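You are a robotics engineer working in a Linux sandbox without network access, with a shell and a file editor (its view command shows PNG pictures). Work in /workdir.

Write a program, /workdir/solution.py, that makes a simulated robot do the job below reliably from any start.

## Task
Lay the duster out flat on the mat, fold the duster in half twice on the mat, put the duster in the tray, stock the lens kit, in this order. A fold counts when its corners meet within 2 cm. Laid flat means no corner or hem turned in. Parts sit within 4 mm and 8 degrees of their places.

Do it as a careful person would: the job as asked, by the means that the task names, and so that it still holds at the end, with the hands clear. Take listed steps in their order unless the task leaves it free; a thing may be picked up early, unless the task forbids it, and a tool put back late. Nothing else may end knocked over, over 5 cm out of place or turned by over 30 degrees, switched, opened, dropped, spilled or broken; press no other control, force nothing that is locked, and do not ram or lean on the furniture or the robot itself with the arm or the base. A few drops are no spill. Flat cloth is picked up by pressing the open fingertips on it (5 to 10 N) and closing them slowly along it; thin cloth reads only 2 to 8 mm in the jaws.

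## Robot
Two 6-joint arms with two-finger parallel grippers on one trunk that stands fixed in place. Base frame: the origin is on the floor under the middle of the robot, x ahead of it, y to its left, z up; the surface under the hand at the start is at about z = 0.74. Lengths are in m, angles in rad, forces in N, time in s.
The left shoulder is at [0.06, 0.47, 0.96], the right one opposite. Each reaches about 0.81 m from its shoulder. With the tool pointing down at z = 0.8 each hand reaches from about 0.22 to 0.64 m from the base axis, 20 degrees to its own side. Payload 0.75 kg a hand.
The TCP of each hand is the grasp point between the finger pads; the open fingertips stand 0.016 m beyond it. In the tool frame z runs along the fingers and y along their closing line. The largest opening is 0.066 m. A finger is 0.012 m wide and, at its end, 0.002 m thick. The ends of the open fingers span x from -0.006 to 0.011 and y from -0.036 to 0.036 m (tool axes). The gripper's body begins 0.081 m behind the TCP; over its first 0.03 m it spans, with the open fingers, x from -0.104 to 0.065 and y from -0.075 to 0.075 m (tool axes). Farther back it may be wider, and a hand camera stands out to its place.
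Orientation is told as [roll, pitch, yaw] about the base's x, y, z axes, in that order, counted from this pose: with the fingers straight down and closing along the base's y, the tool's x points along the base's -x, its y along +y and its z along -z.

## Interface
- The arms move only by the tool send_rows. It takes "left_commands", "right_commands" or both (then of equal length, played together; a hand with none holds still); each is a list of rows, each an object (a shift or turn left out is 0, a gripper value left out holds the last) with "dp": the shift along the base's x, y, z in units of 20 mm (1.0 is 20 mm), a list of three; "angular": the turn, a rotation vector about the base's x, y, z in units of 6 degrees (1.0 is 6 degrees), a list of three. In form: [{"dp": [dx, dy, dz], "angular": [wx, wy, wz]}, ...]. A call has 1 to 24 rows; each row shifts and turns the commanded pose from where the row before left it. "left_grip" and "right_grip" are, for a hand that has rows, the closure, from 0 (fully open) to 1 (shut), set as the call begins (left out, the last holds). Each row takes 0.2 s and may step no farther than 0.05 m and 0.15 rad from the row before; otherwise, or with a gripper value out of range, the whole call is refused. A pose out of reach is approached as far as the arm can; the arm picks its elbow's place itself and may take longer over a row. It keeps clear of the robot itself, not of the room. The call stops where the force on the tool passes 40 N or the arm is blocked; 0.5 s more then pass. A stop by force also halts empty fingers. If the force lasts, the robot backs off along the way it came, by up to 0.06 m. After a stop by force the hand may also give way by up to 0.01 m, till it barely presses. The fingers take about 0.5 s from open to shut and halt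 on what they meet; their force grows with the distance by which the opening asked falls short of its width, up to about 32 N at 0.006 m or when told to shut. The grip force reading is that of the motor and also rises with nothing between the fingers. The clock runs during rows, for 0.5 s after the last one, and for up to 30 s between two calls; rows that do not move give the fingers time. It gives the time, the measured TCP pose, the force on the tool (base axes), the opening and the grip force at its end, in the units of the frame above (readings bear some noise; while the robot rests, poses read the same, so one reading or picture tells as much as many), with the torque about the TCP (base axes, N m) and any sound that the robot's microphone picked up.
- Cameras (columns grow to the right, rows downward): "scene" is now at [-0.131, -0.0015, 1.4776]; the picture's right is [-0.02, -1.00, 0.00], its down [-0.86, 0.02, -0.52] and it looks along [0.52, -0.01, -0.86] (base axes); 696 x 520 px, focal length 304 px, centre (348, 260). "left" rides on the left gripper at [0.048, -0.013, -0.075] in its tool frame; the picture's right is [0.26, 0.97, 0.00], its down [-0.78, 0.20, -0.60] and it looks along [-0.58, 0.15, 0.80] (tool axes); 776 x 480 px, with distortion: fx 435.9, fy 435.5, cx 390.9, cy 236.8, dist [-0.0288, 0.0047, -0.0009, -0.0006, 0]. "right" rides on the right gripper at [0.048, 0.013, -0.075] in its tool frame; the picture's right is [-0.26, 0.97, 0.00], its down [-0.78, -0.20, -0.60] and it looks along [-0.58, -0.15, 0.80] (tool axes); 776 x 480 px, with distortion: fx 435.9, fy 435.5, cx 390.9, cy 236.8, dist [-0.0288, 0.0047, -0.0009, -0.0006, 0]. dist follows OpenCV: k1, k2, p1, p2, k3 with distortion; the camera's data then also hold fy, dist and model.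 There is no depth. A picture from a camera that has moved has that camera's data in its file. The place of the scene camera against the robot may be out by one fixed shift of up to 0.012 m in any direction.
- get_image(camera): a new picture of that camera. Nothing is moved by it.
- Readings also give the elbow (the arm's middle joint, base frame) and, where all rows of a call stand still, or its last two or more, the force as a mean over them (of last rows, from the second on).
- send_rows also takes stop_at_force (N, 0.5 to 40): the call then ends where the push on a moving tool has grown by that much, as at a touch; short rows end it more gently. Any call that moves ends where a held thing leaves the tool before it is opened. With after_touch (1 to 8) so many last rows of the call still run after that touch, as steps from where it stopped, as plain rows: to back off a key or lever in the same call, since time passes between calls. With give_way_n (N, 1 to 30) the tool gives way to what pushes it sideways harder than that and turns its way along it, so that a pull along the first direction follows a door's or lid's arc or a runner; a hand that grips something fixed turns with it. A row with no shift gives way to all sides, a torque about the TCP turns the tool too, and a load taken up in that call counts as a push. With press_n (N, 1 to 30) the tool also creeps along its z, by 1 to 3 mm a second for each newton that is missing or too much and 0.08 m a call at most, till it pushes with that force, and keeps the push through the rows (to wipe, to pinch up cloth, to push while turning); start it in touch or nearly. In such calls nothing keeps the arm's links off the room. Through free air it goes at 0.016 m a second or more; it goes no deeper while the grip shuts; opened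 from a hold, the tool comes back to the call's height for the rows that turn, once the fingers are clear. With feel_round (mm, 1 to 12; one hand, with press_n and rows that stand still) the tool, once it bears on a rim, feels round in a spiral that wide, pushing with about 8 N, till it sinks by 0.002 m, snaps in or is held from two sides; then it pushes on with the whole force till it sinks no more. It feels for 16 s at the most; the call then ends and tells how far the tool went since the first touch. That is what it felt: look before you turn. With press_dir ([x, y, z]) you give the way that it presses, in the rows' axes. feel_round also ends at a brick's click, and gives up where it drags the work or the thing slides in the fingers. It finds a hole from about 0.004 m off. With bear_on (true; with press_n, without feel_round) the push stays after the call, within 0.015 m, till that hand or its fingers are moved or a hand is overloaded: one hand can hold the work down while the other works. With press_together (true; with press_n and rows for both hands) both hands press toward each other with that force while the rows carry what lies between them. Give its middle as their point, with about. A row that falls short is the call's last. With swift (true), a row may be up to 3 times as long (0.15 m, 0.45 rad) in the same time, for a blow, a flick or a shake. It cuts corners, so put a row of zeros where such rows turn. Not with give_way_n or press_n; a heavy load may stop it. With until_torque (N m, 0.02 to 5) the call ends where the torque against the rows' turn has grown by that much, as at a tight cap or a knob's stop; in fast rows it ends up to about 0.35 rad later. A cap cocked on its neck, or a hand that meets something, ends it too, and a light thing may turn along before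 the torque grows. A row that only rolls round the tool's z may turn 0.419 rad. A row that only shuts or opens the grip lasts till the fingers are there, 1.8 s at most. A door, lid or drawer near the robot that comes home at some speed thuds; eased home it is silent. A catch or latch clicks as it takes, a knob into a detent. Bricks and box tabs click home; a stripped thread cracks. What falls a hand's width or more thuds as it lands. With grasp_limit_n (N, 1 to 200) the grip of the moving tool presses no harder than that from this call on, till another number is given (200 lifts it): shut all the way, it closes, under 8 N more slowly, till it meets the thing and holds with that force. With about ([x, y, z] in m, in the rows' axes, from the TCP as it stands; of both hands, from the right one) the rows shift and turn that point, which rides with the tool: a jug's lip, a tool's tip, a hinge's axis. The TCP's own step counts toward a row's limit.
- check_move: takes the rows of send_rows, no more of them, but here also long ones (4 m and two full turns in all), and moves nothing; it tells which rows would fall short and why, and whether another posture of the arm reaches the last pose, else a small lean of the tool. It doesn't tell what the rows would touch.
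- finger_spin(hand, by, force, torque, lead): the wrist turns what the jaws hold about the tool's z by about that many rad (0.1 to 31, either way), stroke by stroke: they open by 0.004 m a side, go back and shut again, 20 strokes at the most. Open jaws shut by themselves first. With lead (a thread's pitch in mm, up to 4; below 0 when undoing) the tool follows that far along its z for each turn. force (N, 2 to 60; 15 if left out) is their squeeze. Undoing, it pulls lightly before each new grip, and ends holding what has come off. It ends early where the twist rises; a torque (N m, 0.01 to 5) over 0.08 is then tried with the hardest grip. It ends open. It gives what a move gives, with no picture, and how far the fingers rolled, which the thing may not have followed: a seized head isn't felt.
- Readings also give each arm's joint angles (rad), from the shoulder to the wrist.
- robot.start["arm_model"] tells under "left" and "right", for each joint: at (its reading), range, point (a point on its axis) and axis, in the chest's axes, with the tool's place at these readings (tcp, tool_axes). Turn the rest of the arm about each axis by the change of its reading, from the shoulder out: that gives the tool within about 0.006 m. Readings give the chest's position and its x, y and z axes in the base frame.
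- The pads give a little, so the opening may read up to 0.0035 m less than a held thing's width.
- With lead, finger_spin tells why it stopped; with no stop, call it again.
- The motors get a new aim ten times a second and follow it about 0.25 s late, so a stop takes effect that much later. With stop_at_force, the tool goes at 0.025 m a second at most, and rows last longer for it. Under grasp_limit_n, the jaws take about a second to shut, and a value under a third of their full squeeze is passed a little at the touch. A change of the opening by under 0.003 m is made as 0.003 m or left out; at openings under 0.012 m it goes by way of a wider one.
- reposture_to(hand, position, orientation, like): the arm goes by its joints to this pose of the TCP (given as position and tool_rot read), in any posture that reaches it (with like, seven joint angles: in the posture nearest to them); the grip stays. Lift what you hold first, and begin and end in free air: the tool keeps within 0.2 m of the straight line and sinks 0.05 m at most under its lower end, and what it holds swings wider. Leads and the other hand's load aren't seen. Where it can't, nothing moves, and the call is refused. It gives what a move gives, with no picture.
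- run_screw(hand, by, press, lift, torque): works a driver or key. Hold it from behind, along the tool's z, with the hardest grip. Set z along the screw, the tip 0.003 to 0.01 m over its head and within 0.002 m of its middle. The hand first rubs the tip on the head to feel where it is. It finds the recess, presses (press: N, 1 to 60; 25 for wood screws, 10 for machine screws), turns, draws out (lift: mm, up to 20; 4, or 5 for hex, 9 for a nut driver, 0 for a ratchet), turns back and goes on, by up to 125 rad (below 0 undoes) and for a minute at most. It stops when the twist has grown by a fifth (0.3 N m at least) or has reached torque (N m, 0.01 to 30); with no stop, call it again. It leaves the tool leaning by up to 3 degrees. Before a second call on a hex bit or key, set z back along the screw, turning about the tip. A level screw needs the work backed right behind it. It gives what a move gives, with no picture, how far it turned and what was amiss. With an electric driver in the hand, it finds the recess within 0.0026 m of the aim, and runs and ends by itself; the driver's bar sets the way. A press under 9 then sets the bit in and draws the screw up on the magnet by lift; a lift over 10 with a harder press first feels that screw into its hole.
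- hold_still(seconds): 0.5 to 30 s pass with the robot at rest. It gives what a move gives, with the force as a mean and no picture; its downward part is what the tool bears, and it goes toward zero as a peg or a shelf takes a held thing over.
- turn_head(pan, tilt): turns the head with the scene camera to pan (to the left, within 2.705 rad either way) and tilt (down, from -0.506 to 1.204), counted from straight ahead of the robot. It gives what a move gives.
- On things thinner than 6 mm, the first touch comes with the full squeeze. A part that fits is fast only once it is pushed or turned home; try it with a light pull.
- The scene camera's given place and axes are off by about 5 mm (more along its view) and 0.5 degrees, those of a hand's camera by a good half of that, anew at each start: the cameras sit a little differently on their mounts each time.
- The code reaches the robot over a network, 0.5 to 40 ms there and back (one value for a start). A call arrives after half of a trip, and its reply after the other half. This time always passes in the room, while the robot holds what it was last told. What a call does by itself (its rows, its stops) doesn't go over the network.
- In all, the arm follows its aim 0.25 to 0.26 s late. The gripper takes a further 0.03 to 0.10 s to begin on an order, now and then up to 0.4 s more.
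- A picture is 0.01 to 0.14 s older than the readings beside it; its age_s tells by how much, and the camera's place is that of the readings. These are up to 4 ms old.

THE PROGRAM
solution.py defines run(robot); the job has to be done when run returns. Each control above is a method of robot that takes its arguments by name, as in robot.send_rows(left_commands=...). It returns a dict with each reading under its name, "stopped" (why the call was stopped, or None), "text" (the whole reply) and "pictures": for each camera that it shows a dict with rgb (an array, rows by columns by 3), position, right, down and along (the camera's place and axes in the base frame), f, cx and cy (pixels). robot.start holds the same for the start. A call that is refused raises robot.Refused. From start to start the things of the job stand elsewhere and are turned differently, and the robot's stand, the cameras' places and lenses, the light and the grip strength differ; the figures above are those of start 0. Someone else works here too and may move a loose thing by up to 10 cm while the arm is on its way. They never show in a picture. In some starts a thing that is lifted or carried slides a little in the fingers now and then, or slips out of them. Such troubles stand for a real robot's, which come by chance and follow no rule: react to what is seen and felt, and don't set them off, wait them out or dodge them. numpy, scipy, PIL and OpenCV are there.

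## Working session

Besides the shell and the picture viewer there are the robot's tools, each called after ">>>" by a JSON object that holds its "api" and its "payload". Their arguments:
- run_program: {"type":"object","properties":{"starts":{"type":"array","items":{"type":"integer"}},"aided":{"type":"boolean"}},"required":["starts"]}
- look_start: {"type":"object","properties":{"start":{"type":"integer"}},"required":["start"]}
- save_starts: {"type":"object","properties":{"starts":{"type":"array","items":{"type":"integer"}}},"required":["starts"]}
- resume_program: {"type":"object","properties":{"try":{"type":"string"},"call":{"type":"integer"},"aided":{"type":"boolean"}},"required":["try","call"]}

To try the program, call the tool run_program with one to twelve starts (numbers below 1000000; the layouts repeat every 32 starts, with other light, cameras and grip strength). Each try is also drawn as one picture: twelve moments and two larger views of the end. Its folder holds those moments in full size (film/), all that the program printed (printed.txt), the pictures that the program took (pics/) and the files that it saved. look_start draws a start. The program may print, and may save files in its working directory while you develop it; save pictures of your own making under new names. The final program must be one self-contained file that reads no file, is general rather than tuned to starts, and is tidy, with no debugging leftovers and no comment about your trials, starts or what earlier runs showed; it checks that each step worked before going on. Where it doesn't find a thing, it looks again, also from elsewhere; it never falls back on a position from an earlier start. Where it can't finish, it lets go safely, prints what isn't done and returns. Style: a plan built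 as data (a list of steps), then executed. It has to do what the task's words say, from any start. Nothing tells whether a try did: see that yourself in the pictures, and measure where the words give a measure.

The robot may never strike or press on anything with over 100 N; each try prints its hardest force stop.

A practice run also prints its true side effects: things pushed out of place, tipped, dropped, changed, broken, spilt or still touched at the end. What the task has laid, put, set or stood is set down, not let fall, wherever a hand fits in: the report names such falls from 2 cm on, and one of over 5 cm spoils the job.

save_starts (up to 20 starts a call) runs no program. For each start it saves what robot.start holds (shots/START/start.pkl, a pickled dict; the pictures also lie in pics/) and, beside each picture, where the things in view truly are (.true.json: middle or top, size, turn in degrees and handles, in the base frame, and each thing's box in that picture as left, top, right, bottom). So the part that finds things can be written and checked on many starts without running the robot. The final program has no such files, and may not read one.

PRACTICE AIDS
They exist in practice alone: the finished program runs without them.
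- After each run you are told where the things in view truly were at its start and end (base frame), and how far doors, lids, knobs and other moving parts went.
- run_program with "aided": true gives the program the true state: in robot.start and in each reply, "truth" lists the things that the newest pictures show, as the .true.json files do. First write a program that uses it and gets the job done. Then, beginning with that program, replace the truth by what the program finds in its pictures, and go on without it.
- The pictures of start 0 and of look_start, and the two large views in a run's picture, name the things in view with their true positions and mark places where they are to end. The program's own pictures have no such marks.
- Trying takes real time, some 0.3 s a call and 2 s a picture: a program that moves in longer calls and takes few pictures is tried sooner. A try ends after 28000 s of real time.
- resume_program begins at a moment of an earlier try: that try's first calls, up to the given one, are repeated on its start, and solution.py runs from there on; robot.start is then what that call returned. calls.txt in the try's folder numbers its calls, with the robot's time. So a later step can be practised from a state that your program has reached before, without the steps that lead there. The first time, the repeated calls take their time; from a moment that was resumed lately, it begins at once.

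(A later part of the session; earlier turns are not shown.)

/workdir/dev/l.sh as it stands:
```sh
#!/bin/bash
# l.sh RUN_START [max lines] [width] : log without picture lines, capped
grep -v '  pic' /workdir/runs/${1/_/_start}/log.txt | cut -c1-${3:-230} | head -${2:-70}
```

View /workdir/pics/b.png

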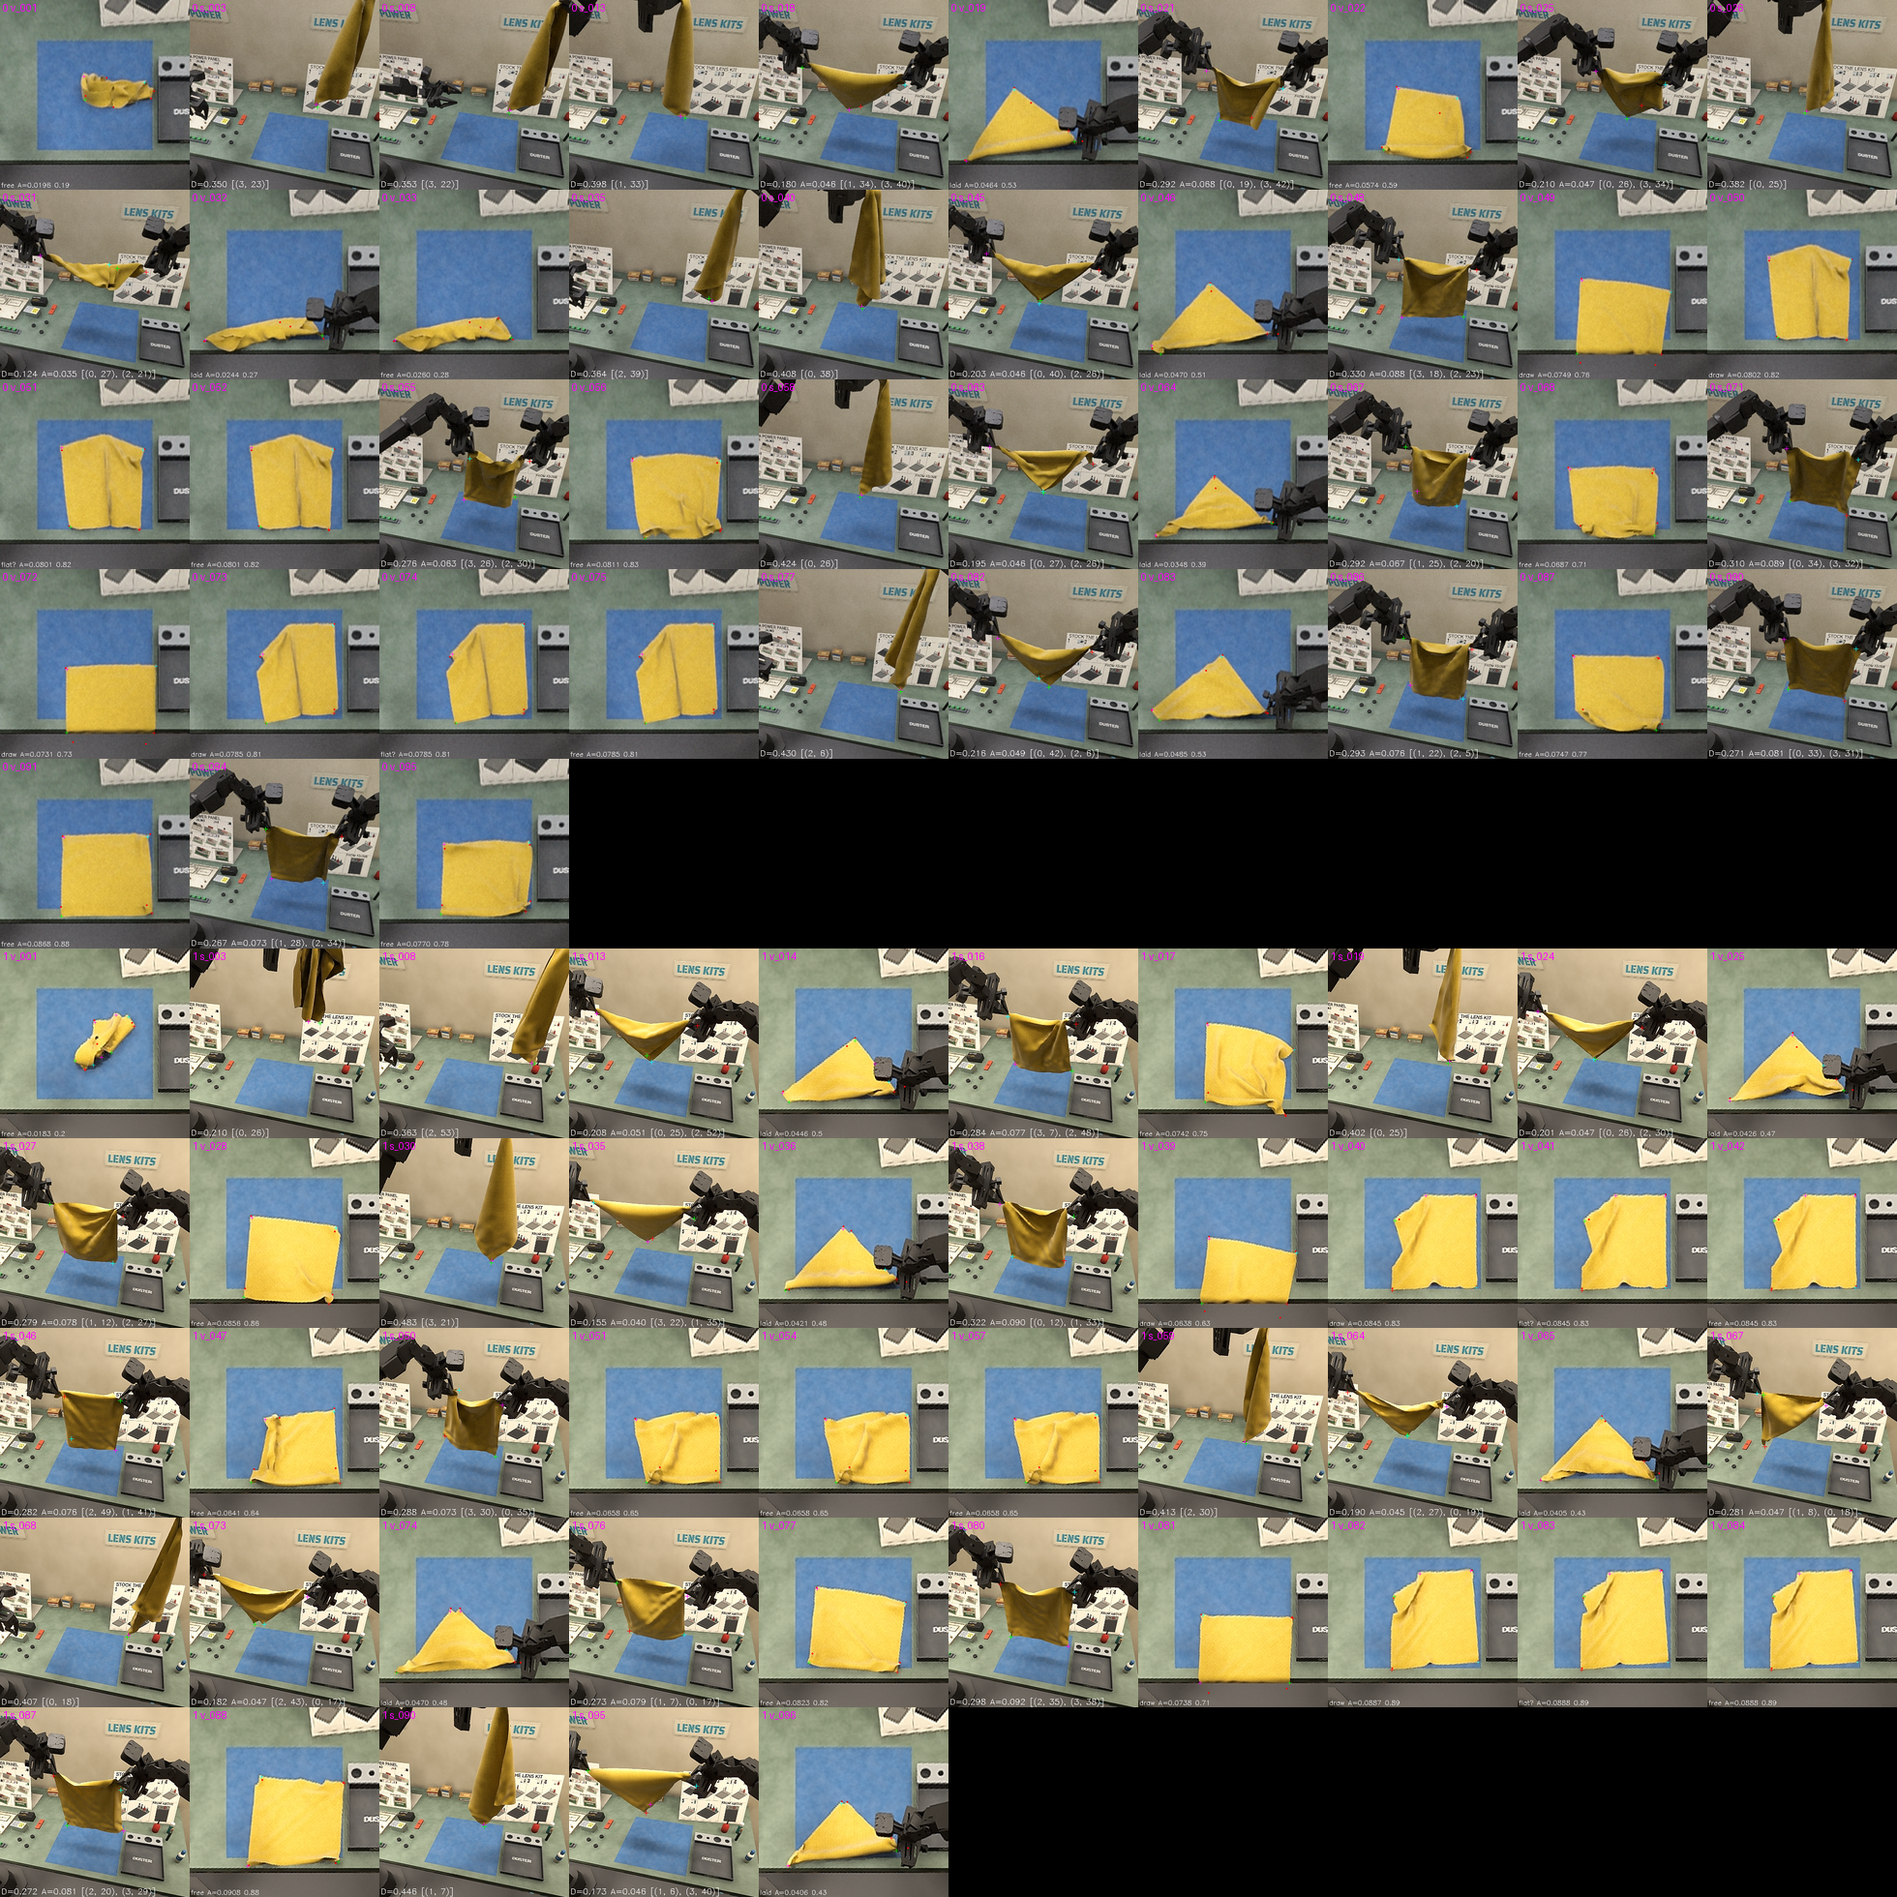

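View /workdir/pics/a.png

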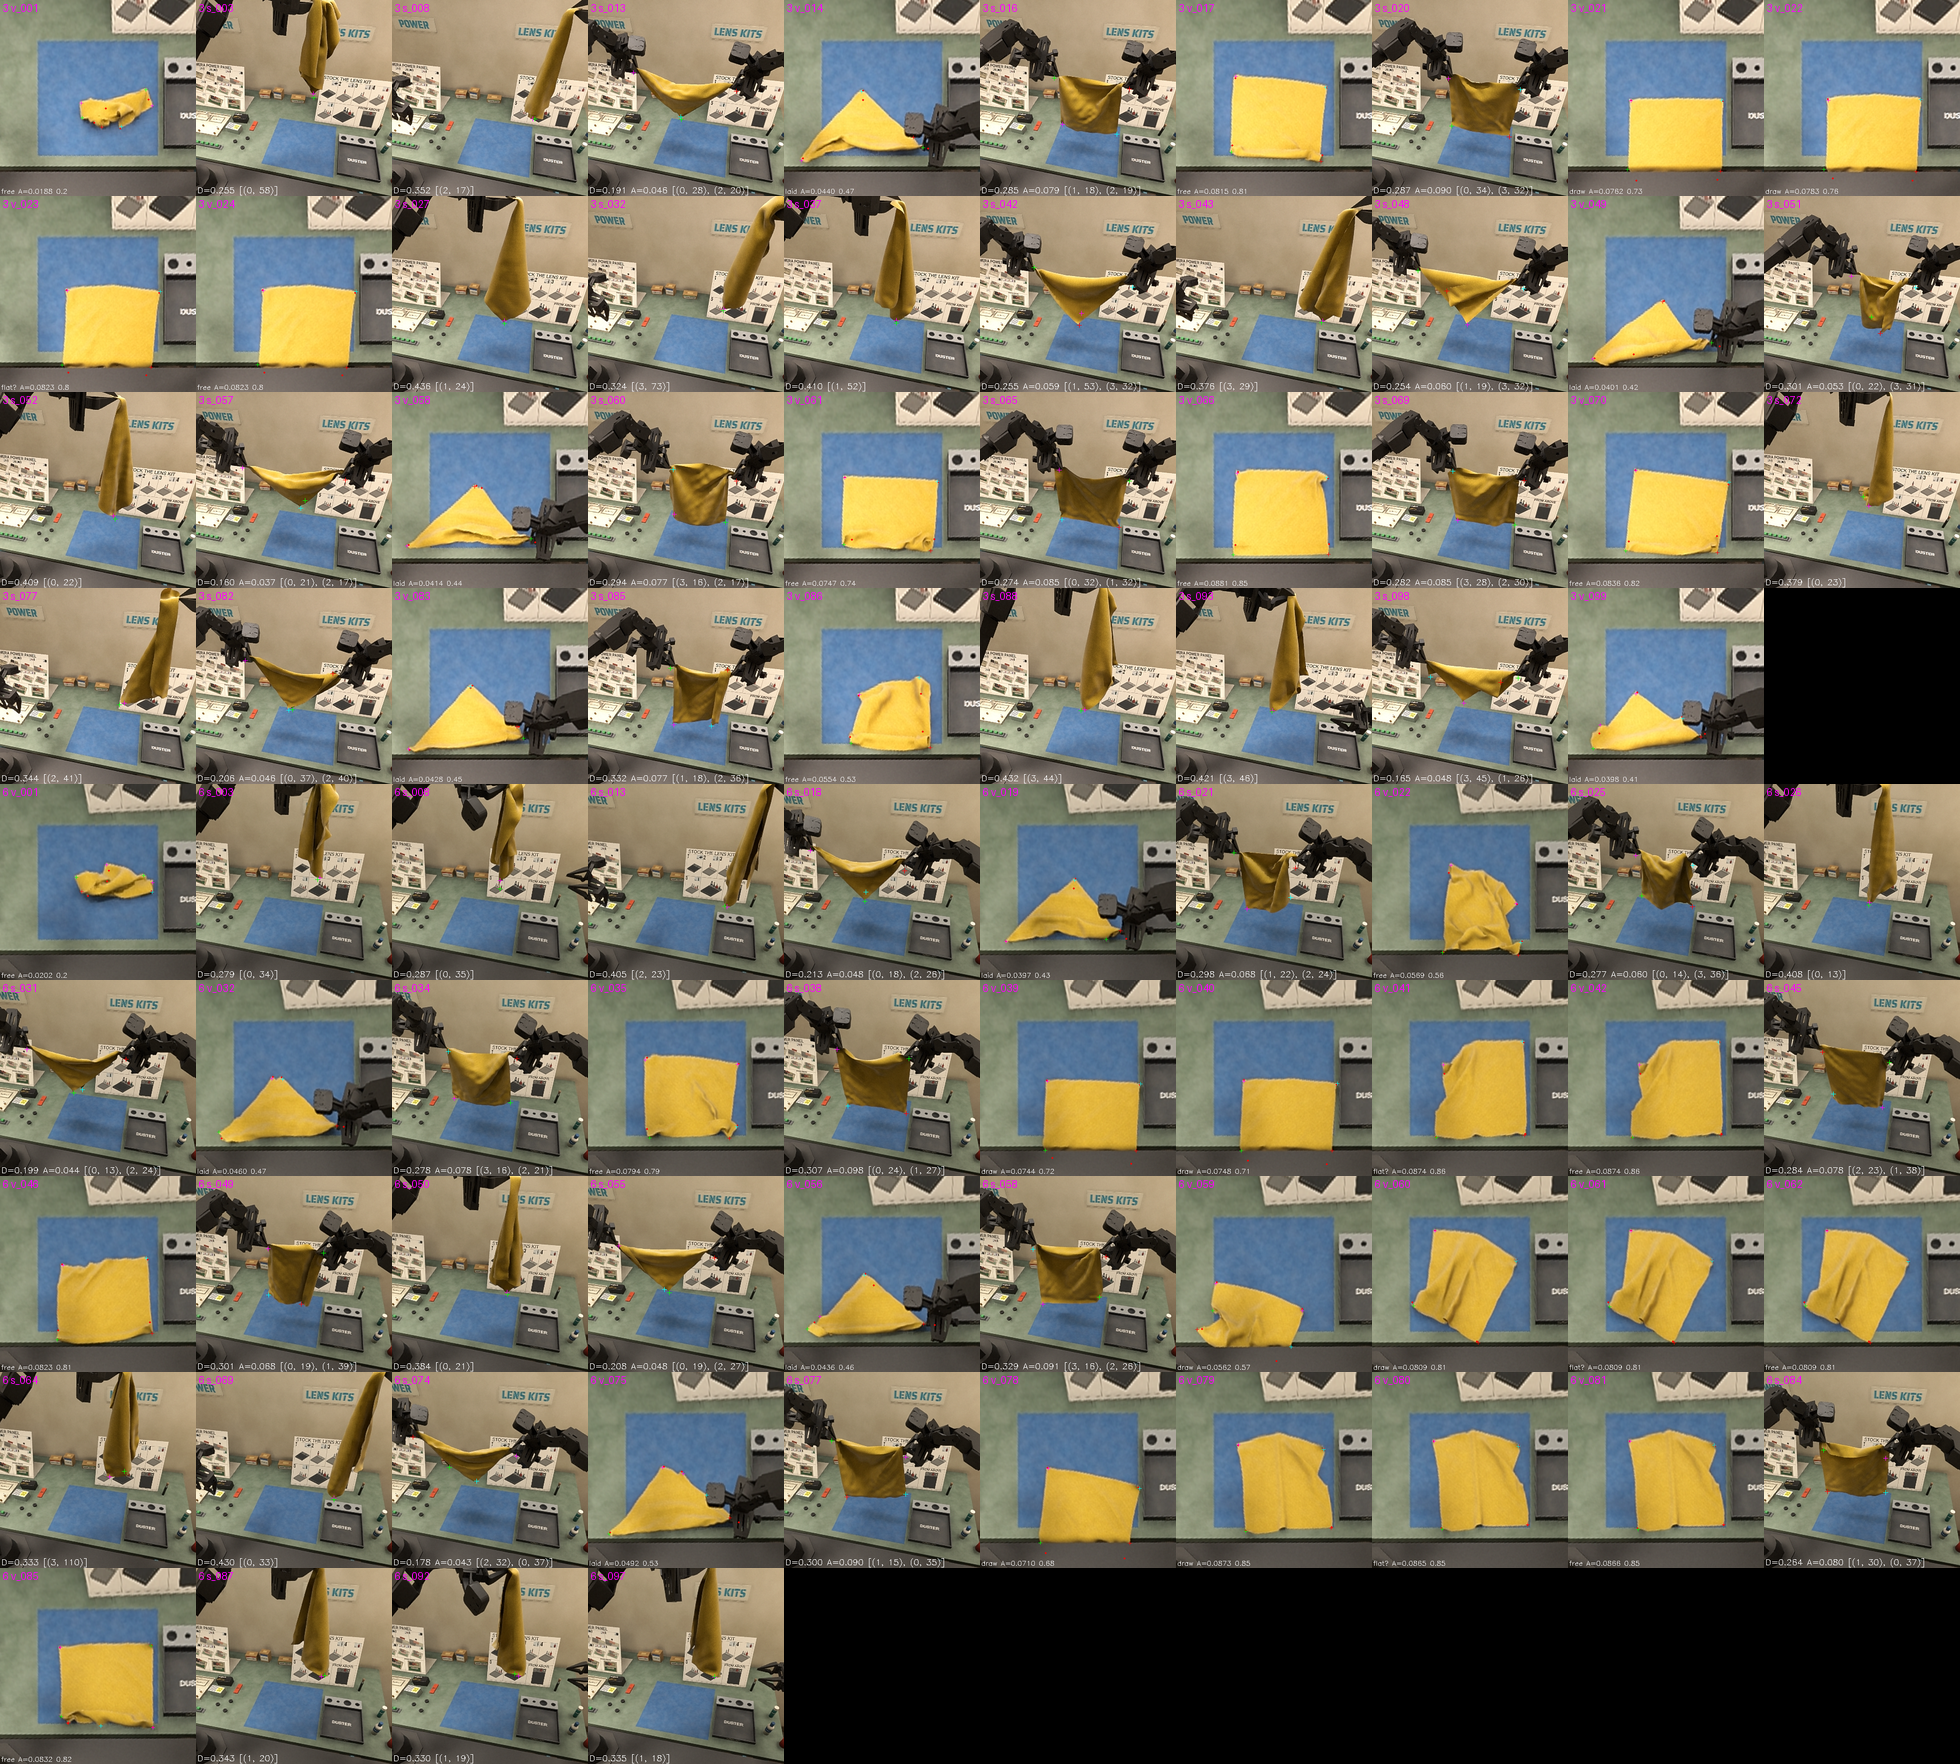

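```bash
cd /workdir && grep -n -A14 -m1 '^DRAW' runs/070_start3/log.txt | cut -c1-170; grep -h '^OVER\|^TOP draw' runs/070_start*/log.txt | cut -c1-150 | grep -A1 OVER | grep -v '^--' | head -40
```

```text
158:DRAW [0.465, 0.056] [0.136, 0.006]
159-  > 136 188.6 l [0.255, 0.444, 1.058] [-10, 11, 2] F[1.9, -0.7, 1.6] w0.0297/0.0  
160-  > 137 192.1 l [0.45, 0.067, 0.776] [-37, 23, -17] F[-1.3, 3.7, 1.7] w0.0/26.0  
161-  > 138 192.8 l [0.453, 0.057, 0.766] [-37, 24, -18] F[-2.2, 2.9, 1.5] w0.0/25.7  
162-  > 139 194.7 l [0.455, 0.055, 0.762] [-38, 24, -19] F[-4.0, 5.5, 8.6] w0.0/25.6  
163-  > 140 196.2 l [0.475, 0.043, 0.762] [-39, 24, -20] F[-7.2, 3.7, 7.6] w0.0/26.0  
164-  > 141 198.1 l [0.518, 0.055, 0.762] [-39, 23, -20] F[-8.0, 2.0, 6.5] w0.0/25.4  
165-  > 142 199.6 l [0.554, 0.055, 0.762] [-39, 23, -21] F[-6.3, 1.9, 2.9] w0.0/25.9  
166-  > 143 201.1 l [0.592, 0.058, 0.762] [-40, 23, -21] F[-11.8, 5.1, 9.6] w0.0/26.0  
167-  > 144 202.4 l [0.603, 0.081, 0.793] [-39, 22, -19] F[0.5, -0.3, -1.3] w0.0/25.9  
168-  > 145 206.6 l [0.26, 0.442, 1.083] [-10, 13, 0] F[1.6, -1.6, 0.9] w0.0/25.4  
169-TOP draw A=0.0783 [[[0.23, 0.208, 0.661], [0.463, 0.206, 0.741], [0.461, -0.106, 0.741], [0.223, -0.089, 0.658]], 0.76, 0.75]
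170-  pic v_022 draw A=0.0783 0.76 rt 429
171-DRAW [0.478, 0.053] [0.123, 0.009]
172-  > 147 207.3 l [0.259, 0.443, 1.083] [-10, 12, 0] F[1.1, -0.3, 0.8] w0.0/26.2  
OVER [[0.481, 0.196, 0.746], [0.441, -0.113, 0.741], [0.22, -0.089, 0.784], [0.213, 0.219, 0.77]]
TOP draw A=0.0749 [[[0.481, 0.196, 0.745], [0.441, -0.113, 0.741], [0.225, -0.07, 0.644], [0.215, 0.215, 0.688]], 0.76, 0.751]
OVER [[0.23, 0.185, 0.765], [0.449, 0.191, 0.741], [0.459, -0.122, 0.741], [0.215, -0.097, 0.766]]
TOP draw A=0.0731 [[[0.233, 0.185, 0.644], [0.449, 0.191, 0.741], [0.458, -0.122, 0.741], [0.22, -0.1, 0.659]], 0.73, 0.75]
OVER [[0.217, 0.304, 0.776], [0.211, 0.001, 0.791], [0.386, -0.027, 0.758], [0.452, 0.273, 0.741]]
TOP draw A=0.0638 [[[0.229, 0.322, 0.648], [0.227, 0.028, 0.59], [0.386, -0.027, 0.758], [0.449, 0.273, 0.741]], 0.63, 0.758]
OVER [[0.446, -0.013, 0.741], [0.449, 0.298, 0.748], [0.221, 0.311, 0.757], [0.233, 0.004, 0.775]]
TOP draw A=0.0738 [[[0.444, -0.014, 0.741], [0.449, 0.298, 0.747], [0.223, 0.309, 0.643], [0.24, 0.001, 0.641]], 0.71, 0.75]
OVER [[0.458, 0.266, 0.746], [0.45, -0.047, 0.741], [0.227, -0.029, 0.796], [0.213, 0.251, 0.768]]
TOP draw A=0.0736 [[[0.458, 0.266, 0.747], [0.45, -0.047, 0.741], [0.238, -0.041, 0.649], [0.219, 0.25, 0.654]], 0.74, 0.748]
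OVER [[0.461, 0.304, 0.742], [0.237, 0.288, 0.755], [0.219, -0.006, 0.758], [0.458, -0.01, 0.741]]
TOP draw A=0.0763 [[[0.459, 0.304, 0.742], [0.22, 0.297, 0.655], [0.231, -0.009, 0.647], [0.458, -0.01, 0.741]], 0.74, 0.745]
OVER [[0.459, 0.294, 0.741], [0.213, 0.278, 0.777], [0.221, 0.013, 0.762], [0.434, 0.028, 0.746]]
TOP draw A=0.0653 [[[0.459, 0.294, 0.741], [0.219, 0.289, 0.659], [0.242, 0.053, 0.646], [0.434, 0.028, 0.746]], 0.65, 0.751]
OVER [[0.225, 0.222, 0.756], [0.46, 0.209, 0.741], [0.458, -0.099, 0.741], [0.221, -0.094, 0.75]]
TOP draw A=0.0762 [[[0.228, 0.213, 0.647], [0.459, 0.21, 0.741], [0.457, -0.099, 0.741], [0.23, -0.094, 0.648]], 0.73, 0.747]
OVER [[0.223, 0.095, 0.768], [0.226, 0.401, 0.787], [0.437, 0.416, 0.741], [0.45, 0.111, 0.741]]
TOP draw A=0.0705 [[[0.195, 0.12, 0.667], [0.232, 0.408, 0.676], [0.438, 0.416, 0.741], [0.45, 0.111, 0.741]], 0.69, 0.76]
OVER [[0.236, 0.281, 0.763], [0.211, -0.002, 0.779], [0.417, -0.027, 0.757], [0.459, 0.272, 0.747]]
TOP draw A=0.0711 [[[0.233, 0.31, 0.651], [0.224, 0.004, 0.612], [0.414, -0.027, 0.757], [0.458, 0.272, 0.748]], 0.69, 0.757]
OVER [[0.425, 0.318, 0.741], [0.459, 0.008, 0.741], [0.234, 0.005, 0.772], [0.235, 0.292, 0.746]]
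TOP draw A=0.0719 [[[0.423, 0.318, 0.741], [0.459, 0.008, 0.741], [0.238, -0.013, 0.651], [0.233, 0.28, 0.621]], 0.69, 0.75]
OVER [[0.216, 0.304, 0.776], [0.223, 0.006, 0.761], [0.444, -0.016, 0.743], [0.457, 0.295, 0.741]]
TOP draw A=0.0744 [[[0.236, 0.308, 0.65], [0.219, 0.009, 0.639], [0.442, -0.017, 0.743], [0.457, 0.295, 0.741]], 0.72, 0.749]
OVER [[0.481, 0.295, 0.741], [0.424, -0.008, 0.758], [0.219, 0.004, 0.779], [0.213, 0.308, 0.757]]
TOP draw A=0.0562 [[[0.437, 0.383, 0.741], [0.336, 0.093, 0.758], [0.243, 0.219, 0.568], [0.279, 0.432, 0.742]], 0.57, 0.773]
OVER [[0.219, 0.018, 0.758], [0.218, 0.327, 0.776], [0.467, 0.29, 0.749], [0.394, -0.012, 0.758]]
TOP draw A=0.0710 [[[0.219, 0.035, 0.615], [0.216, 0.324, 0.672], [0.466, 0.29, 0.748], [0.394, -0.012, 0.758]], 0.68, 0.758]
OVER [[0.263, 0.056, 0.768], [0.267, 0.359, 0.776], [0.496, 0.337, 0.741], [0.451, 0.032, 0.741]]
TOP draw A=0.0734 [[[0.264, 0.085, 0.609], [0.28, 0.348, 0.634], [0.495, 0.337, 0.741], [0.451, 0.032, 0.741]], 0.62, 0.755]
OVER [[0.46, 0.036, 0.746], [0.264, 0.061, 0.77], [0.263, 0.379, 0.769], [0.511, 0.344, 0.741]]
TOP draw A=0.0825 [[[0.46, 0.036, 0.746], [0.265, 0.08, 0.613], [0.281, 0.382, 0.657], [0.51, 0.344, 0.741]], 0.68, 0.746]
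```

```bash
cd /workdir && cat src/60_fold.py src/85_tray.py src/90_plan.py
```

```text
# ---------------------------------------------------------------- folding

FOLD_OPENING = 0.056


def look_closely(rig, points, wrists):
    """A picture from each hand of its point on the table."""
    rig.rise(points, 0.83)
    rig.move({hand: viewpoint(point, TABLE + 0.02, *wrists[hand]) for hand, point in points.items()},
             grip=dict.fromkeys(points, FULL_OPENING))
    rig.stay(points)
    return {hand: rig.look(hand) for hand in points}


def corner_in(view, point, outward):
    """The cloth's outermost place near a point."""
    chart = view.from_above(point - 0.02 * unit(outward), 0.04, 0.0005, TABLE + 0.002)
    places = chart.places(pixels_of(largest(opened(duster_mask(chart.rgb), 3))))
    if len(places) < 200:
        raise Failed("the duster is not where it was")
    corner = places[np.argsort(places @ outward)[-6:]].mean(0)
    save("p", chart.rgb, chart.pixels(np.array([point, corner])), f"{off_corner(corner)}"); log("CORNER", point, corner, ((corner - own()[off_corner(corner)[0], :2]) * 1000).round(1))  #D
    return corner


def side_middles(rig, sheet, wrists):
    """The middles of the sheet's left and right side, each from its hand's close looks at the ends."""
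    ends = {hand: [] for hand in HANDS}
    for picks in ({"left": 0, "right": 2}, {"left": 3, "right": 1}):
        views = look_closely(rig, {hand: sheet.corners[i] for hand, i in picks.items()}, wrists)
        for hand, i in picks.items():
            outward = sum(unit(sheet.corners[i] - sheet.corners[(i + step) % 4]) for step in (-1, 1))
            ends[hand].append(corner_in(views[hand], sheet.corners[i], outward))
    return {hand: np.mean(ends[hand], axis=0) for hand in HANDS}


def border_in(view, point, outward, z=TABLE + 0.001):
    """Where the cloth ends, on a line through a point near its border."""
    line = point + np.arange(-0.025, 0.02, 0.0003)[:, None] * outward
    cloth = sample(duster_mask(view.rgb), view.project(np.c_[line, np.full(len(line), z)]))
    if not cloth.any() or cloth[-1]:
        raise Failed("the duster's edge is not where it was")
    return line[np.flatnonzero(cloth)[-1]]


def land_on_border(rig, hand, point, outward, wrist, depth):
    """Press the fingertips down that far inside the cloth's border, as it lies when they hold it flat."""
    def aim(_):
        p, axes = rig.tool(hand)
        view, z = rig.look(hand), (p + lowest_edge(axes))[2]
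        borders = [border_in(view, point + side * axes[:2, 1], outward, z) for side in (-0.02, 0.02)]
        c = p + lowest_edge(axes); save("h", view.rgb[::-1, ::-1][130:480, 160:620], [np.array([775 - 160, 479 - 130]) - view.project(q) for q in [c + axes[:, 1] * rig.width(hand) / 2, c - axes[:, 1] * rig.width(hand) / 2] + [at(q, z) for q in borders]], f"{[round((q - c[:2]) @ outward * 1000, 1) for q in borders]}"); log("AIM", hand, z, [round((q - c[:2]) @ outward * 1000, 1) for q in borders])  #D
        return np.mean(borders, axis=0) - depth * outward

    touch_down(rig, {hand: point - depth * outward}, {hand: wrist}, FOLD_OPENING, 0.0015, aim)


def crest_poses(right, along, width, z, wrists, lean=(0, 0)):
    """Poses with the fingertips on a level line that starts at the right hand; wrists are (turn, tilt) against it."""
    return {hand: leant(tips_at(right + width * towards(along) * (hand == "left"), z, along + wrists[hand][0],
                                wrists[hand][1], along), np.array(lean)) for hand in HANDS}


def trail_down(rig, along, end, way, run, wrists, over):
    """Lift the held crest till the cloth hangs free, turn it to the heading along, and trail it down.

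    The right hand travels in the direction way for the length run, and ends over end.
    """
    right, line = rig.tips("right")[:2], (rig.tips("left") - rig.tips("right"))[:2]
    width, begun = norm(line) + 0.002, heading(line)
    stations = [crest_poses(right, begun, width, 0.92, wrists)]
    stations += [crest_poses(right + share * (end - run * way - right), begun + share * (along - begun), width, 0.92, wrists)
                 for share in np.linspace(0, 1, 7)[1:]]
    rig.move({hand: [station[hand] for station in stations] for hand in HANDS}, step=0.025)
    log("HUNG", own(), span(rig), width, [rig.width(h) for h in HANDS]); sv(rig, "hung")  #D
    require_hold(rig)
    course = [(1, 0.145, 0), (0.75, 0.118, 0.25), (0.45, 0.075, 0.6), (0.2, 0.035, 0.9), (0, 0.012, 1)]
    stations = [crest_poses(end - share * run * way, along, width, TABLE + height, wrists, -tilt * over * way)
                for share, height, tilt in course]
    rig.move({hand: [station[hand] for station in stations] for hand in HANDS}, step=0.015)
    rig.move(stations[-1])
    log("DOWN", _calls[0], own(), span(rig))  #D
    rig.stay(HANDS, grip=dict.fromkeys(HANDS, 0.02))
    rig.shift({hand: at(0.02 * way, 0.012) for hand in HANDS}, step=0.01)
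    rig.rise(HANDS, 0.86)


def heading_across(sheet):
    return heading(np.sum(sheet.corners * [[1], [-1], [-1], [1]], axis=0))


def side_spots(rig, sheet, wrists):
    """The places on the sheet's left and right border that lie halfway along them."""
    middles = side_middles(rig, sheet, wrists)
    views = look_closely(rig, middles, wrists)
    return {hand: border_in(views[hand], middles[hand], SIDE_OF[hand] * towards(heading_across(sheet))) for hand in HANDS}


def require_hold(rig, hands=HANDS):
    if not all(holding(rig, hand) for hand in hands):
        raise Failed("the duster slipped")


def fold_once(rig, mat):
    """Lift the duster by its middle and lay it down doubled, with the crease on the right."""
    sheet = sheet_seen(rig, mat, "before")
    along = heading_across(sheet)
    reach = wrist_for("right", sheet.corners[1:3].mean(0) + 0.012 * towards(along), along, 0)
    if reach is None:
        raise Failed("the duster is out of reach")
    wrists = {"left": (along, 10), "right": (along, max(reach[2], 10))}
    borders = side_spots(rig, sheet, wrists)
    waiting = HANDS
    for depth in (0.011, 0.014, 0.017):
        touch_down(rig, {hand: borders[hand] - depth * SIDE_OF[hand] * towards(along) for hand in waiting},
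                   wrists, FOLD_OPENING, 0.003)
        waiting = shut_on(rig, waiting)
        if not waiting:
            break
    require_hold(rig)
    near = mat[0] - MAT_HALF[0] + 0.02
    reached = SHOULDER["left"][1] - np.sqrt(0.70 ** 2 - (near + span(rig) - SHOULDER["left"][0]) ** 2)
    end = np.array([near, max(mat[1] - MAT_HALF[1] + 0.03, reached)])
    trail_down(rig, 0, end, towards(-90), min(0.2, 0.285 - end[1]), {"left": (0, 10), "right": (0, 10)}, 20)


def lies_doubled(rig, mat):
    return has_shape(sheet_seen(rig, mat, "doubled?"), mat, SIDE / 2, SIDE, 0.018)


def slide(rig, hand, shift):
    """Slide the pressed fingertips along the table."""
    goal = rig.tips(hand)[:2] + shift
    for _ in range(4):
        way = goal - rig.tips(hand)[:2]
        if way @ unit(shift) < 0.002:
            break
        rig.shift({hand: at(way, 0)}, step=0.005, bear_on=True, **PRESS)
    log("SLID", (rig.tips(hand)[:2] - goal + shift) * 1000, own())  #D


def take_border(rig, hand, point, outward, wrist, depth):
    for deeper in (0, 0.0015, 0.003):
        land_on_border(rig, hand, point, outward, wrist, depth + deeper)
        if not shut_on(rig, [hand]):
            return
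    raise Failed("the duster's edge could not be pinched")


def fold_twice(rig, mat):
    """Lift the doubled duster by its crease and its lower hem, and lay it down in four."""
    sheet = sheet_seen(rig, mat, "once")
    along = heading_across(sheet)
    across = towards(along)
    wrists = {"left": (along - 180, 30), "right": (along, 32)}
    borders = side_spots(rig, sheet, wrists)
    rig.move({"left": viewpoint(borders["left"] + 0.04 * across, TABLE + 0.03, along - 180, 40)})
    take_border(rig, "right", borders["right"] - 0.008 * across, -across, wrists["right"], 0.005)
    # The upper layer is pushed back, so that the left hand gets the lower one, which then carries both.
    touch_down(rig, {"left": borders["left"] - 0.018 * across}, wrists, FULL_OPENING, 0.005)
    slide(rig, "left", -0.027 * across)
    rig.shift({"left": at(0.01 * across, 0.03)})
    take_border(rig, "left", borders["left"] + 0.004 * across, across, wrists["left"], 0.009)
    end = np.array([mat[0] - 0.13, rig.tips("right")[1]])
    trail_down(rig, 90, end, towards(180), 0.2, {"left": (-180, -35), "right": (0, 35)}, 8)


def lies_quartered(rig, mat):
    return has_shape(sheet_seen(rig, mat, "quartered?"), mat, SIDE / 2, SIDE / 2, 0.022)


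# ---------------------------------------------------------------- putting the duster in the tray

BAY, BAY_HALF = np.array([-0.140, 0.0]), 0.103
INTO_BAY = [(-0.08, 0.04, 0.805, 95), (-0.04, -0.008, 0.80, 120), (0.02, -0.036, 0.79, 135), (0.061, -0.053, 0.757, 135)]


def rack_seen(rig, mat):
    for again in (False, True):
        rack = take_stock(rig, mat, [], again)[0]
        if rack is not None:
            return rack
    raise Failed("the tray was not found")


def put_in_tray(rig, mat):
    """Draw the folded duster over the tray's rim by the corner where its creases meet, which binds all layers."""
    rack = rack_seen(rig, mat)
    sheet = sheet_seen(rig, mat, "twice")
    inward = unit(sheet.corners[0] - sheet.corners[2])
    reach = wrist_for("right", sheet.corners[2] + 0.025 * inward, heading(inward), 0)
    if reach is None:
        raise Failed("the duster is out of reach")
    wrists = {"right": reach[1:]}
    for depth in (0.016, 0.02, 0.024):
        corner = corner_in(look_closely(rig, {"right": sheet.corners[2]}, wrists)["right"], sheet.corners[2], -inward)
        touch_down(rig, {"right": corner + depth * inward}, wrists, FOLD_OPENING, 0.004)
        if not shut_on(rig, RIGHT):
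            break
    require_hold(rig, RIGHT)
    log("TAKEN", gaps())  #D
    start = rig.tips("right")[:2]
    poses = [tips_at(start - 0.007 * inward, 0.785, *reach[1:]), tips_at(start - [0.02, 0.05], 0.80, reach[1] + 20)]
    poses += [tips_at(placed(BAY + [[x, y]], rack)[0, 0], z, rack[3] + yaw) for x, y, z, yaw in INTO_BAY]
    rig.move({"right": poses}, step=0.015)
    rig.move({"right": poses[-1]})
    let_go(rig, RIGHT, 0.02)


def lies_in_tray(rig, mat):
    rack = rack_seen(rig, mat)
    middle = placed(BAY[None], rack)[0, 0, :2]
    outline = duster_outline(rig, middle, "in tray?")
    offsets = (outline - middle) @ np.c_[towards(rack[3]), towards(rack[3] + 90)]
    log("INTRAY", np.abs(offsets).max(0), area_of(outline), gaps())  #D
    return np.abs(offsets).max() < BAY_HALF + 0.02 and 0.018 < area_of(outline) < 0.031


# ---------------------------------------------------------------- the job

@dataclass
class Step:
    """A step of the job; check tells whether it has worked, and begun is the step to go back to if it is spoilt."""
    name: str
    act: callable
    check: callable
    begun: int


def make_plan():
    plan = [Step("lay the duster out flat", spread, lies_flat, 0),
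            Step("fold the duster once", fold_once, lies_doubled, 0),
            Step("fold the duster again", fold_twice, lies_quartered, 0),
            Step("put the duster in the tray", put_in_tray, lies_in_tray, 0)]
    for part in KIT:
        plan.append(Step(f"stock the {part.name}", partial(stock, part=part), partial(is_stocked, part=part), len(plan)))
    return plan


def succeeds(rig, action, mat):
    try:
        return action(rig, mat) not in (False,)
    except (Failed, rig.robot.Refused) as trouble:
        print(trouble)
        log("TROUBLE", _calls[0], str(trouble)[:300])  #D
        return False


def execute(rig, mat, plan):
    """Work through the plan; returns the steps that are not done."""
    index, setbacks = 0, 0
    while index < len(plan) and setbacks < 6:
        step = plan[index]
        log("STEP", step.name, rig.state["time"], _calls[0])  #D
        if succeeds(rig, step.act, mat) and succeeds(rig, step.check, mat):
            log("DONE", step.name, rig.state["time"], _calls[0], gaps())  #D
            if index + 1 == STOP_AFTER: return []  #D
            index += 1
            continue
        log("FAILED", step.name, rig.state["time"], _calls[0], gaps())  #D
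        setbacks += 1
        if setbacks > SETBACKS: return plan[index:]  #D
        if index > step.begun and (hands_holding(rig) or not succeeds(rig, plan[index - 1].check, mat)):
            index = step.begun
    return plan[index:]


def run(robot):
    rig = Rig(robot)
    mat = survey(rig)
    log("CAL", mat.tolist(), {k: v.round(5).tolist() for k, v in rig.errors.items()}); pickle.dump((mat, rig.errors), open("cal.pkl", "wb"))  #D
    for step in execute(rig, mat, make_plan()):
        print("not done:", step.name)
```

```bash
cd /workdir && python3 dev/m.py 070_2,070_12 10 196 v,s && cp pics/a.png pics/b.png && python3 dev/m.py 070_4,070_8,070_30 12 160 v,s; dev/l.sh 070_2 900 190 | tail -42 | cut -c1-150
```

```text
(1960, 1176)
(1920, 1760)
  > 204 291.0 r [0.466, -0.055, 1.189] [88, 35, 36] F[3.5, 3.3, 2.5] w0.0658/0.0  
  > 205 291.8 r [0.466, -0.055, 1.189] [88, 35, 36] F[2.5, 3.4, 2.1] w0.0658/0.2  
ROUND 291.8 205 ['left'] 0
  > 206 294.9 r [0.248, -0.334, 1.071] [30, 11, 4] F[0.9, 0.6, 0.7] w0.0658/0.1  
  > 207 297.9 l [0.385, 0.093, 1.401] [41, 50, -61] F[-0.7, -0.1, -1.9] w0.0015/33.3  
  > 208 300.0 l [0.385, 0.093, 1.402] [40, 51, -61] F[0.1, 0.1, -3.1] w0.0015/33.1  
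  > 210 304.2 r [0.394, -0.061, 1.12] [88, 0, 89] F[-2.2, -1.8, 0.4] w0.0658/0.2  
  > 212 305.5 r [0.479, 0.009, 1.11] [90, 0, 90] F[-3.0, -2.9, -0.7] w0.0658/0.0  
  > 214 306.5 r [0.436, 0.016, 1.098] [90, -1, 89] F[3.9, 3.2, -0.2] w0.0658/0.0  
TIP scene [9.625, 27.197, 9.835] hand [2.583, -13.332, -7.855] 1.1797 1.8613
  > 216 308.1 r [0.45, 0.077, 1.17] [91, 1, 92] F[-3.5, -3.2, -1.1] w0.0658/0.0  
  > 217 308.9 r [0.454, 0.08, 1.163] [90, 2, 92] F[-4.3, -4.6, -0.8] w0.0658/0.1  
  > 218 310.5 r [0.453, 0.147, 1.156] [90, 10, 104] F[-4.1, -4.7, -0.7] w0.0658/0.1  
  > 219 311.6 r [0.454, 0.147, 1.157] [90, 10, 105] F[-0.6, -0.8, 0.5] w0.0/24.7  
  > 220 312.6 r [0.454, 0.147, 1.158] [90, 10, 105] F[0.1, -1.0, 0.4] w0.0/24.5  
AIR right 0.0 24.5 [0, 28] [-0.013, 0.001, -0.025] 0.2605
  > 222 314.4 r [0.458, -0.07, 1.164] [89, 0, 90] F[3.0, 1.5, 0.4] w0.066/0.0  
  > 223 316.3 l [0.382, 0.093, 1.409] [4, 51, -64] F[-0.8, 0.3, -1.1] w0.0015/32.8  
  > 224 318.5 l [0.382, 0.093, 1.409] [4, 51, -64] F[0.4, -0.9, -0.5] w0.0015/32.8  
  > 226 319.5 r [0.391, -0.042, 1.135] [90, -1, 90] F[3.2, 2.1, -0.4] w0.066/0.1  
  > 228 320.9 r [0.475, 0.024, 1.119] [90, 1, 90] F[-3.4, -2.7, -0.1] w0.066/0.0  
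  > 230 322.0 r [0.427, 0.038, 1.107] [90, -1, 90] F[3.4, 2.8, -0.2] w0.066/0.0  
TIP scene [14.389, 17.428, 6.303] hand [10.783, -0.101, -0.848] 0.0447 0.7126
  > 232 323.5 r [0.446, 0.071, 1.176] [90, 0, 90] F[-2.3, -2.2, -0.7] w0.066/0.0  
  > 233 324.2 r [0.446, 0.075, 1.167] [90, 0, 90] F[-2.6, -3.3, -0.8] w0.066/0.1  
  > 234 326.2 r [0.439, 0.144, 1.164] [90, 6, 100] F[-3.4, -4.1, -0.4] w0.066/0.1  
  > 235 327.0 r [0.447, 0.14, 1.162] [90, 7, 100] F[1.9, 3.7, 0.5] w0.066/0.0  
  > 236 328.5 r [0.448, 0.14, 1.162] [90, 7, 100] F[-1.0, -0.7, 0.3] w0.0005/33.1  
  > 237 329.4 r [0.448, 0.14, 1.162] [90, 7, 100] F[-1.7, -2.7, 0.2] w0.0005/33.4  
AIR right 0.0005 33.4 [0, 27] [0.004, -0.004, -0.026] 0.2593
  > 239 334.1 l [0.462, 0.183, 1.191] [86, 29, -19] F[-0.3, -0.6, 1.2] w0.0015/33.2 r [0.47, -0.056, 1.183] [88, 33, 35] F[4.0, 2.9, 2.2] w0.0005/33.7
  > 240 335.2 l [0.466, 0.182, 1.182] [87, 28, -20] F[0.1, -1.1, 1.7] w0.0015/33.6 r [0.464, -0.057, 1.183] [87, 34, 34] F[4.2, 3.5, 1.0] w0.0005/33.0
  > 241 336.4 l [0.467, 0.182, 1.181] [87, 28, -20] F[0.3, -0.6, 1.1] w0.066/0.0  
  > 242 337.7 l [0.473, 0.24, 1.209] [88, 27, -19] F[-0.8, -0.6, -0.7] w0.066/0.1  
ROUND 337.7 242 ['right'] 0
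  > 243 341.9 l [0.246, 0.452, 1.068] [-10, 8, -2] F[1.1, -0.1, 1.7] w0.066/0.0  
  > 244 344.8 r [0.383, -0.086, 1.402] [140, 49, 61] F[1.1, -0.2, -0.5] w0.0/33.3  
  > 245 346.9 r [0.383, -0.086, 1.404] [140, 49, 61] F[0.9, 0.0, -1.0] w0.0/33.1  
ROUND 346.9 245 [] 0
  > 246 352.1 r [0.241, -0.336, 1.069] [31, 10, 3] F[0.8, 1.4, 2.2] w0.0/33.1  
TROUBLE 247 the duster is not in sight
FAILED lay the duster out flat 352.1 247 [[17.0, 95.0, 102.0], 0.08, 1.107]
```

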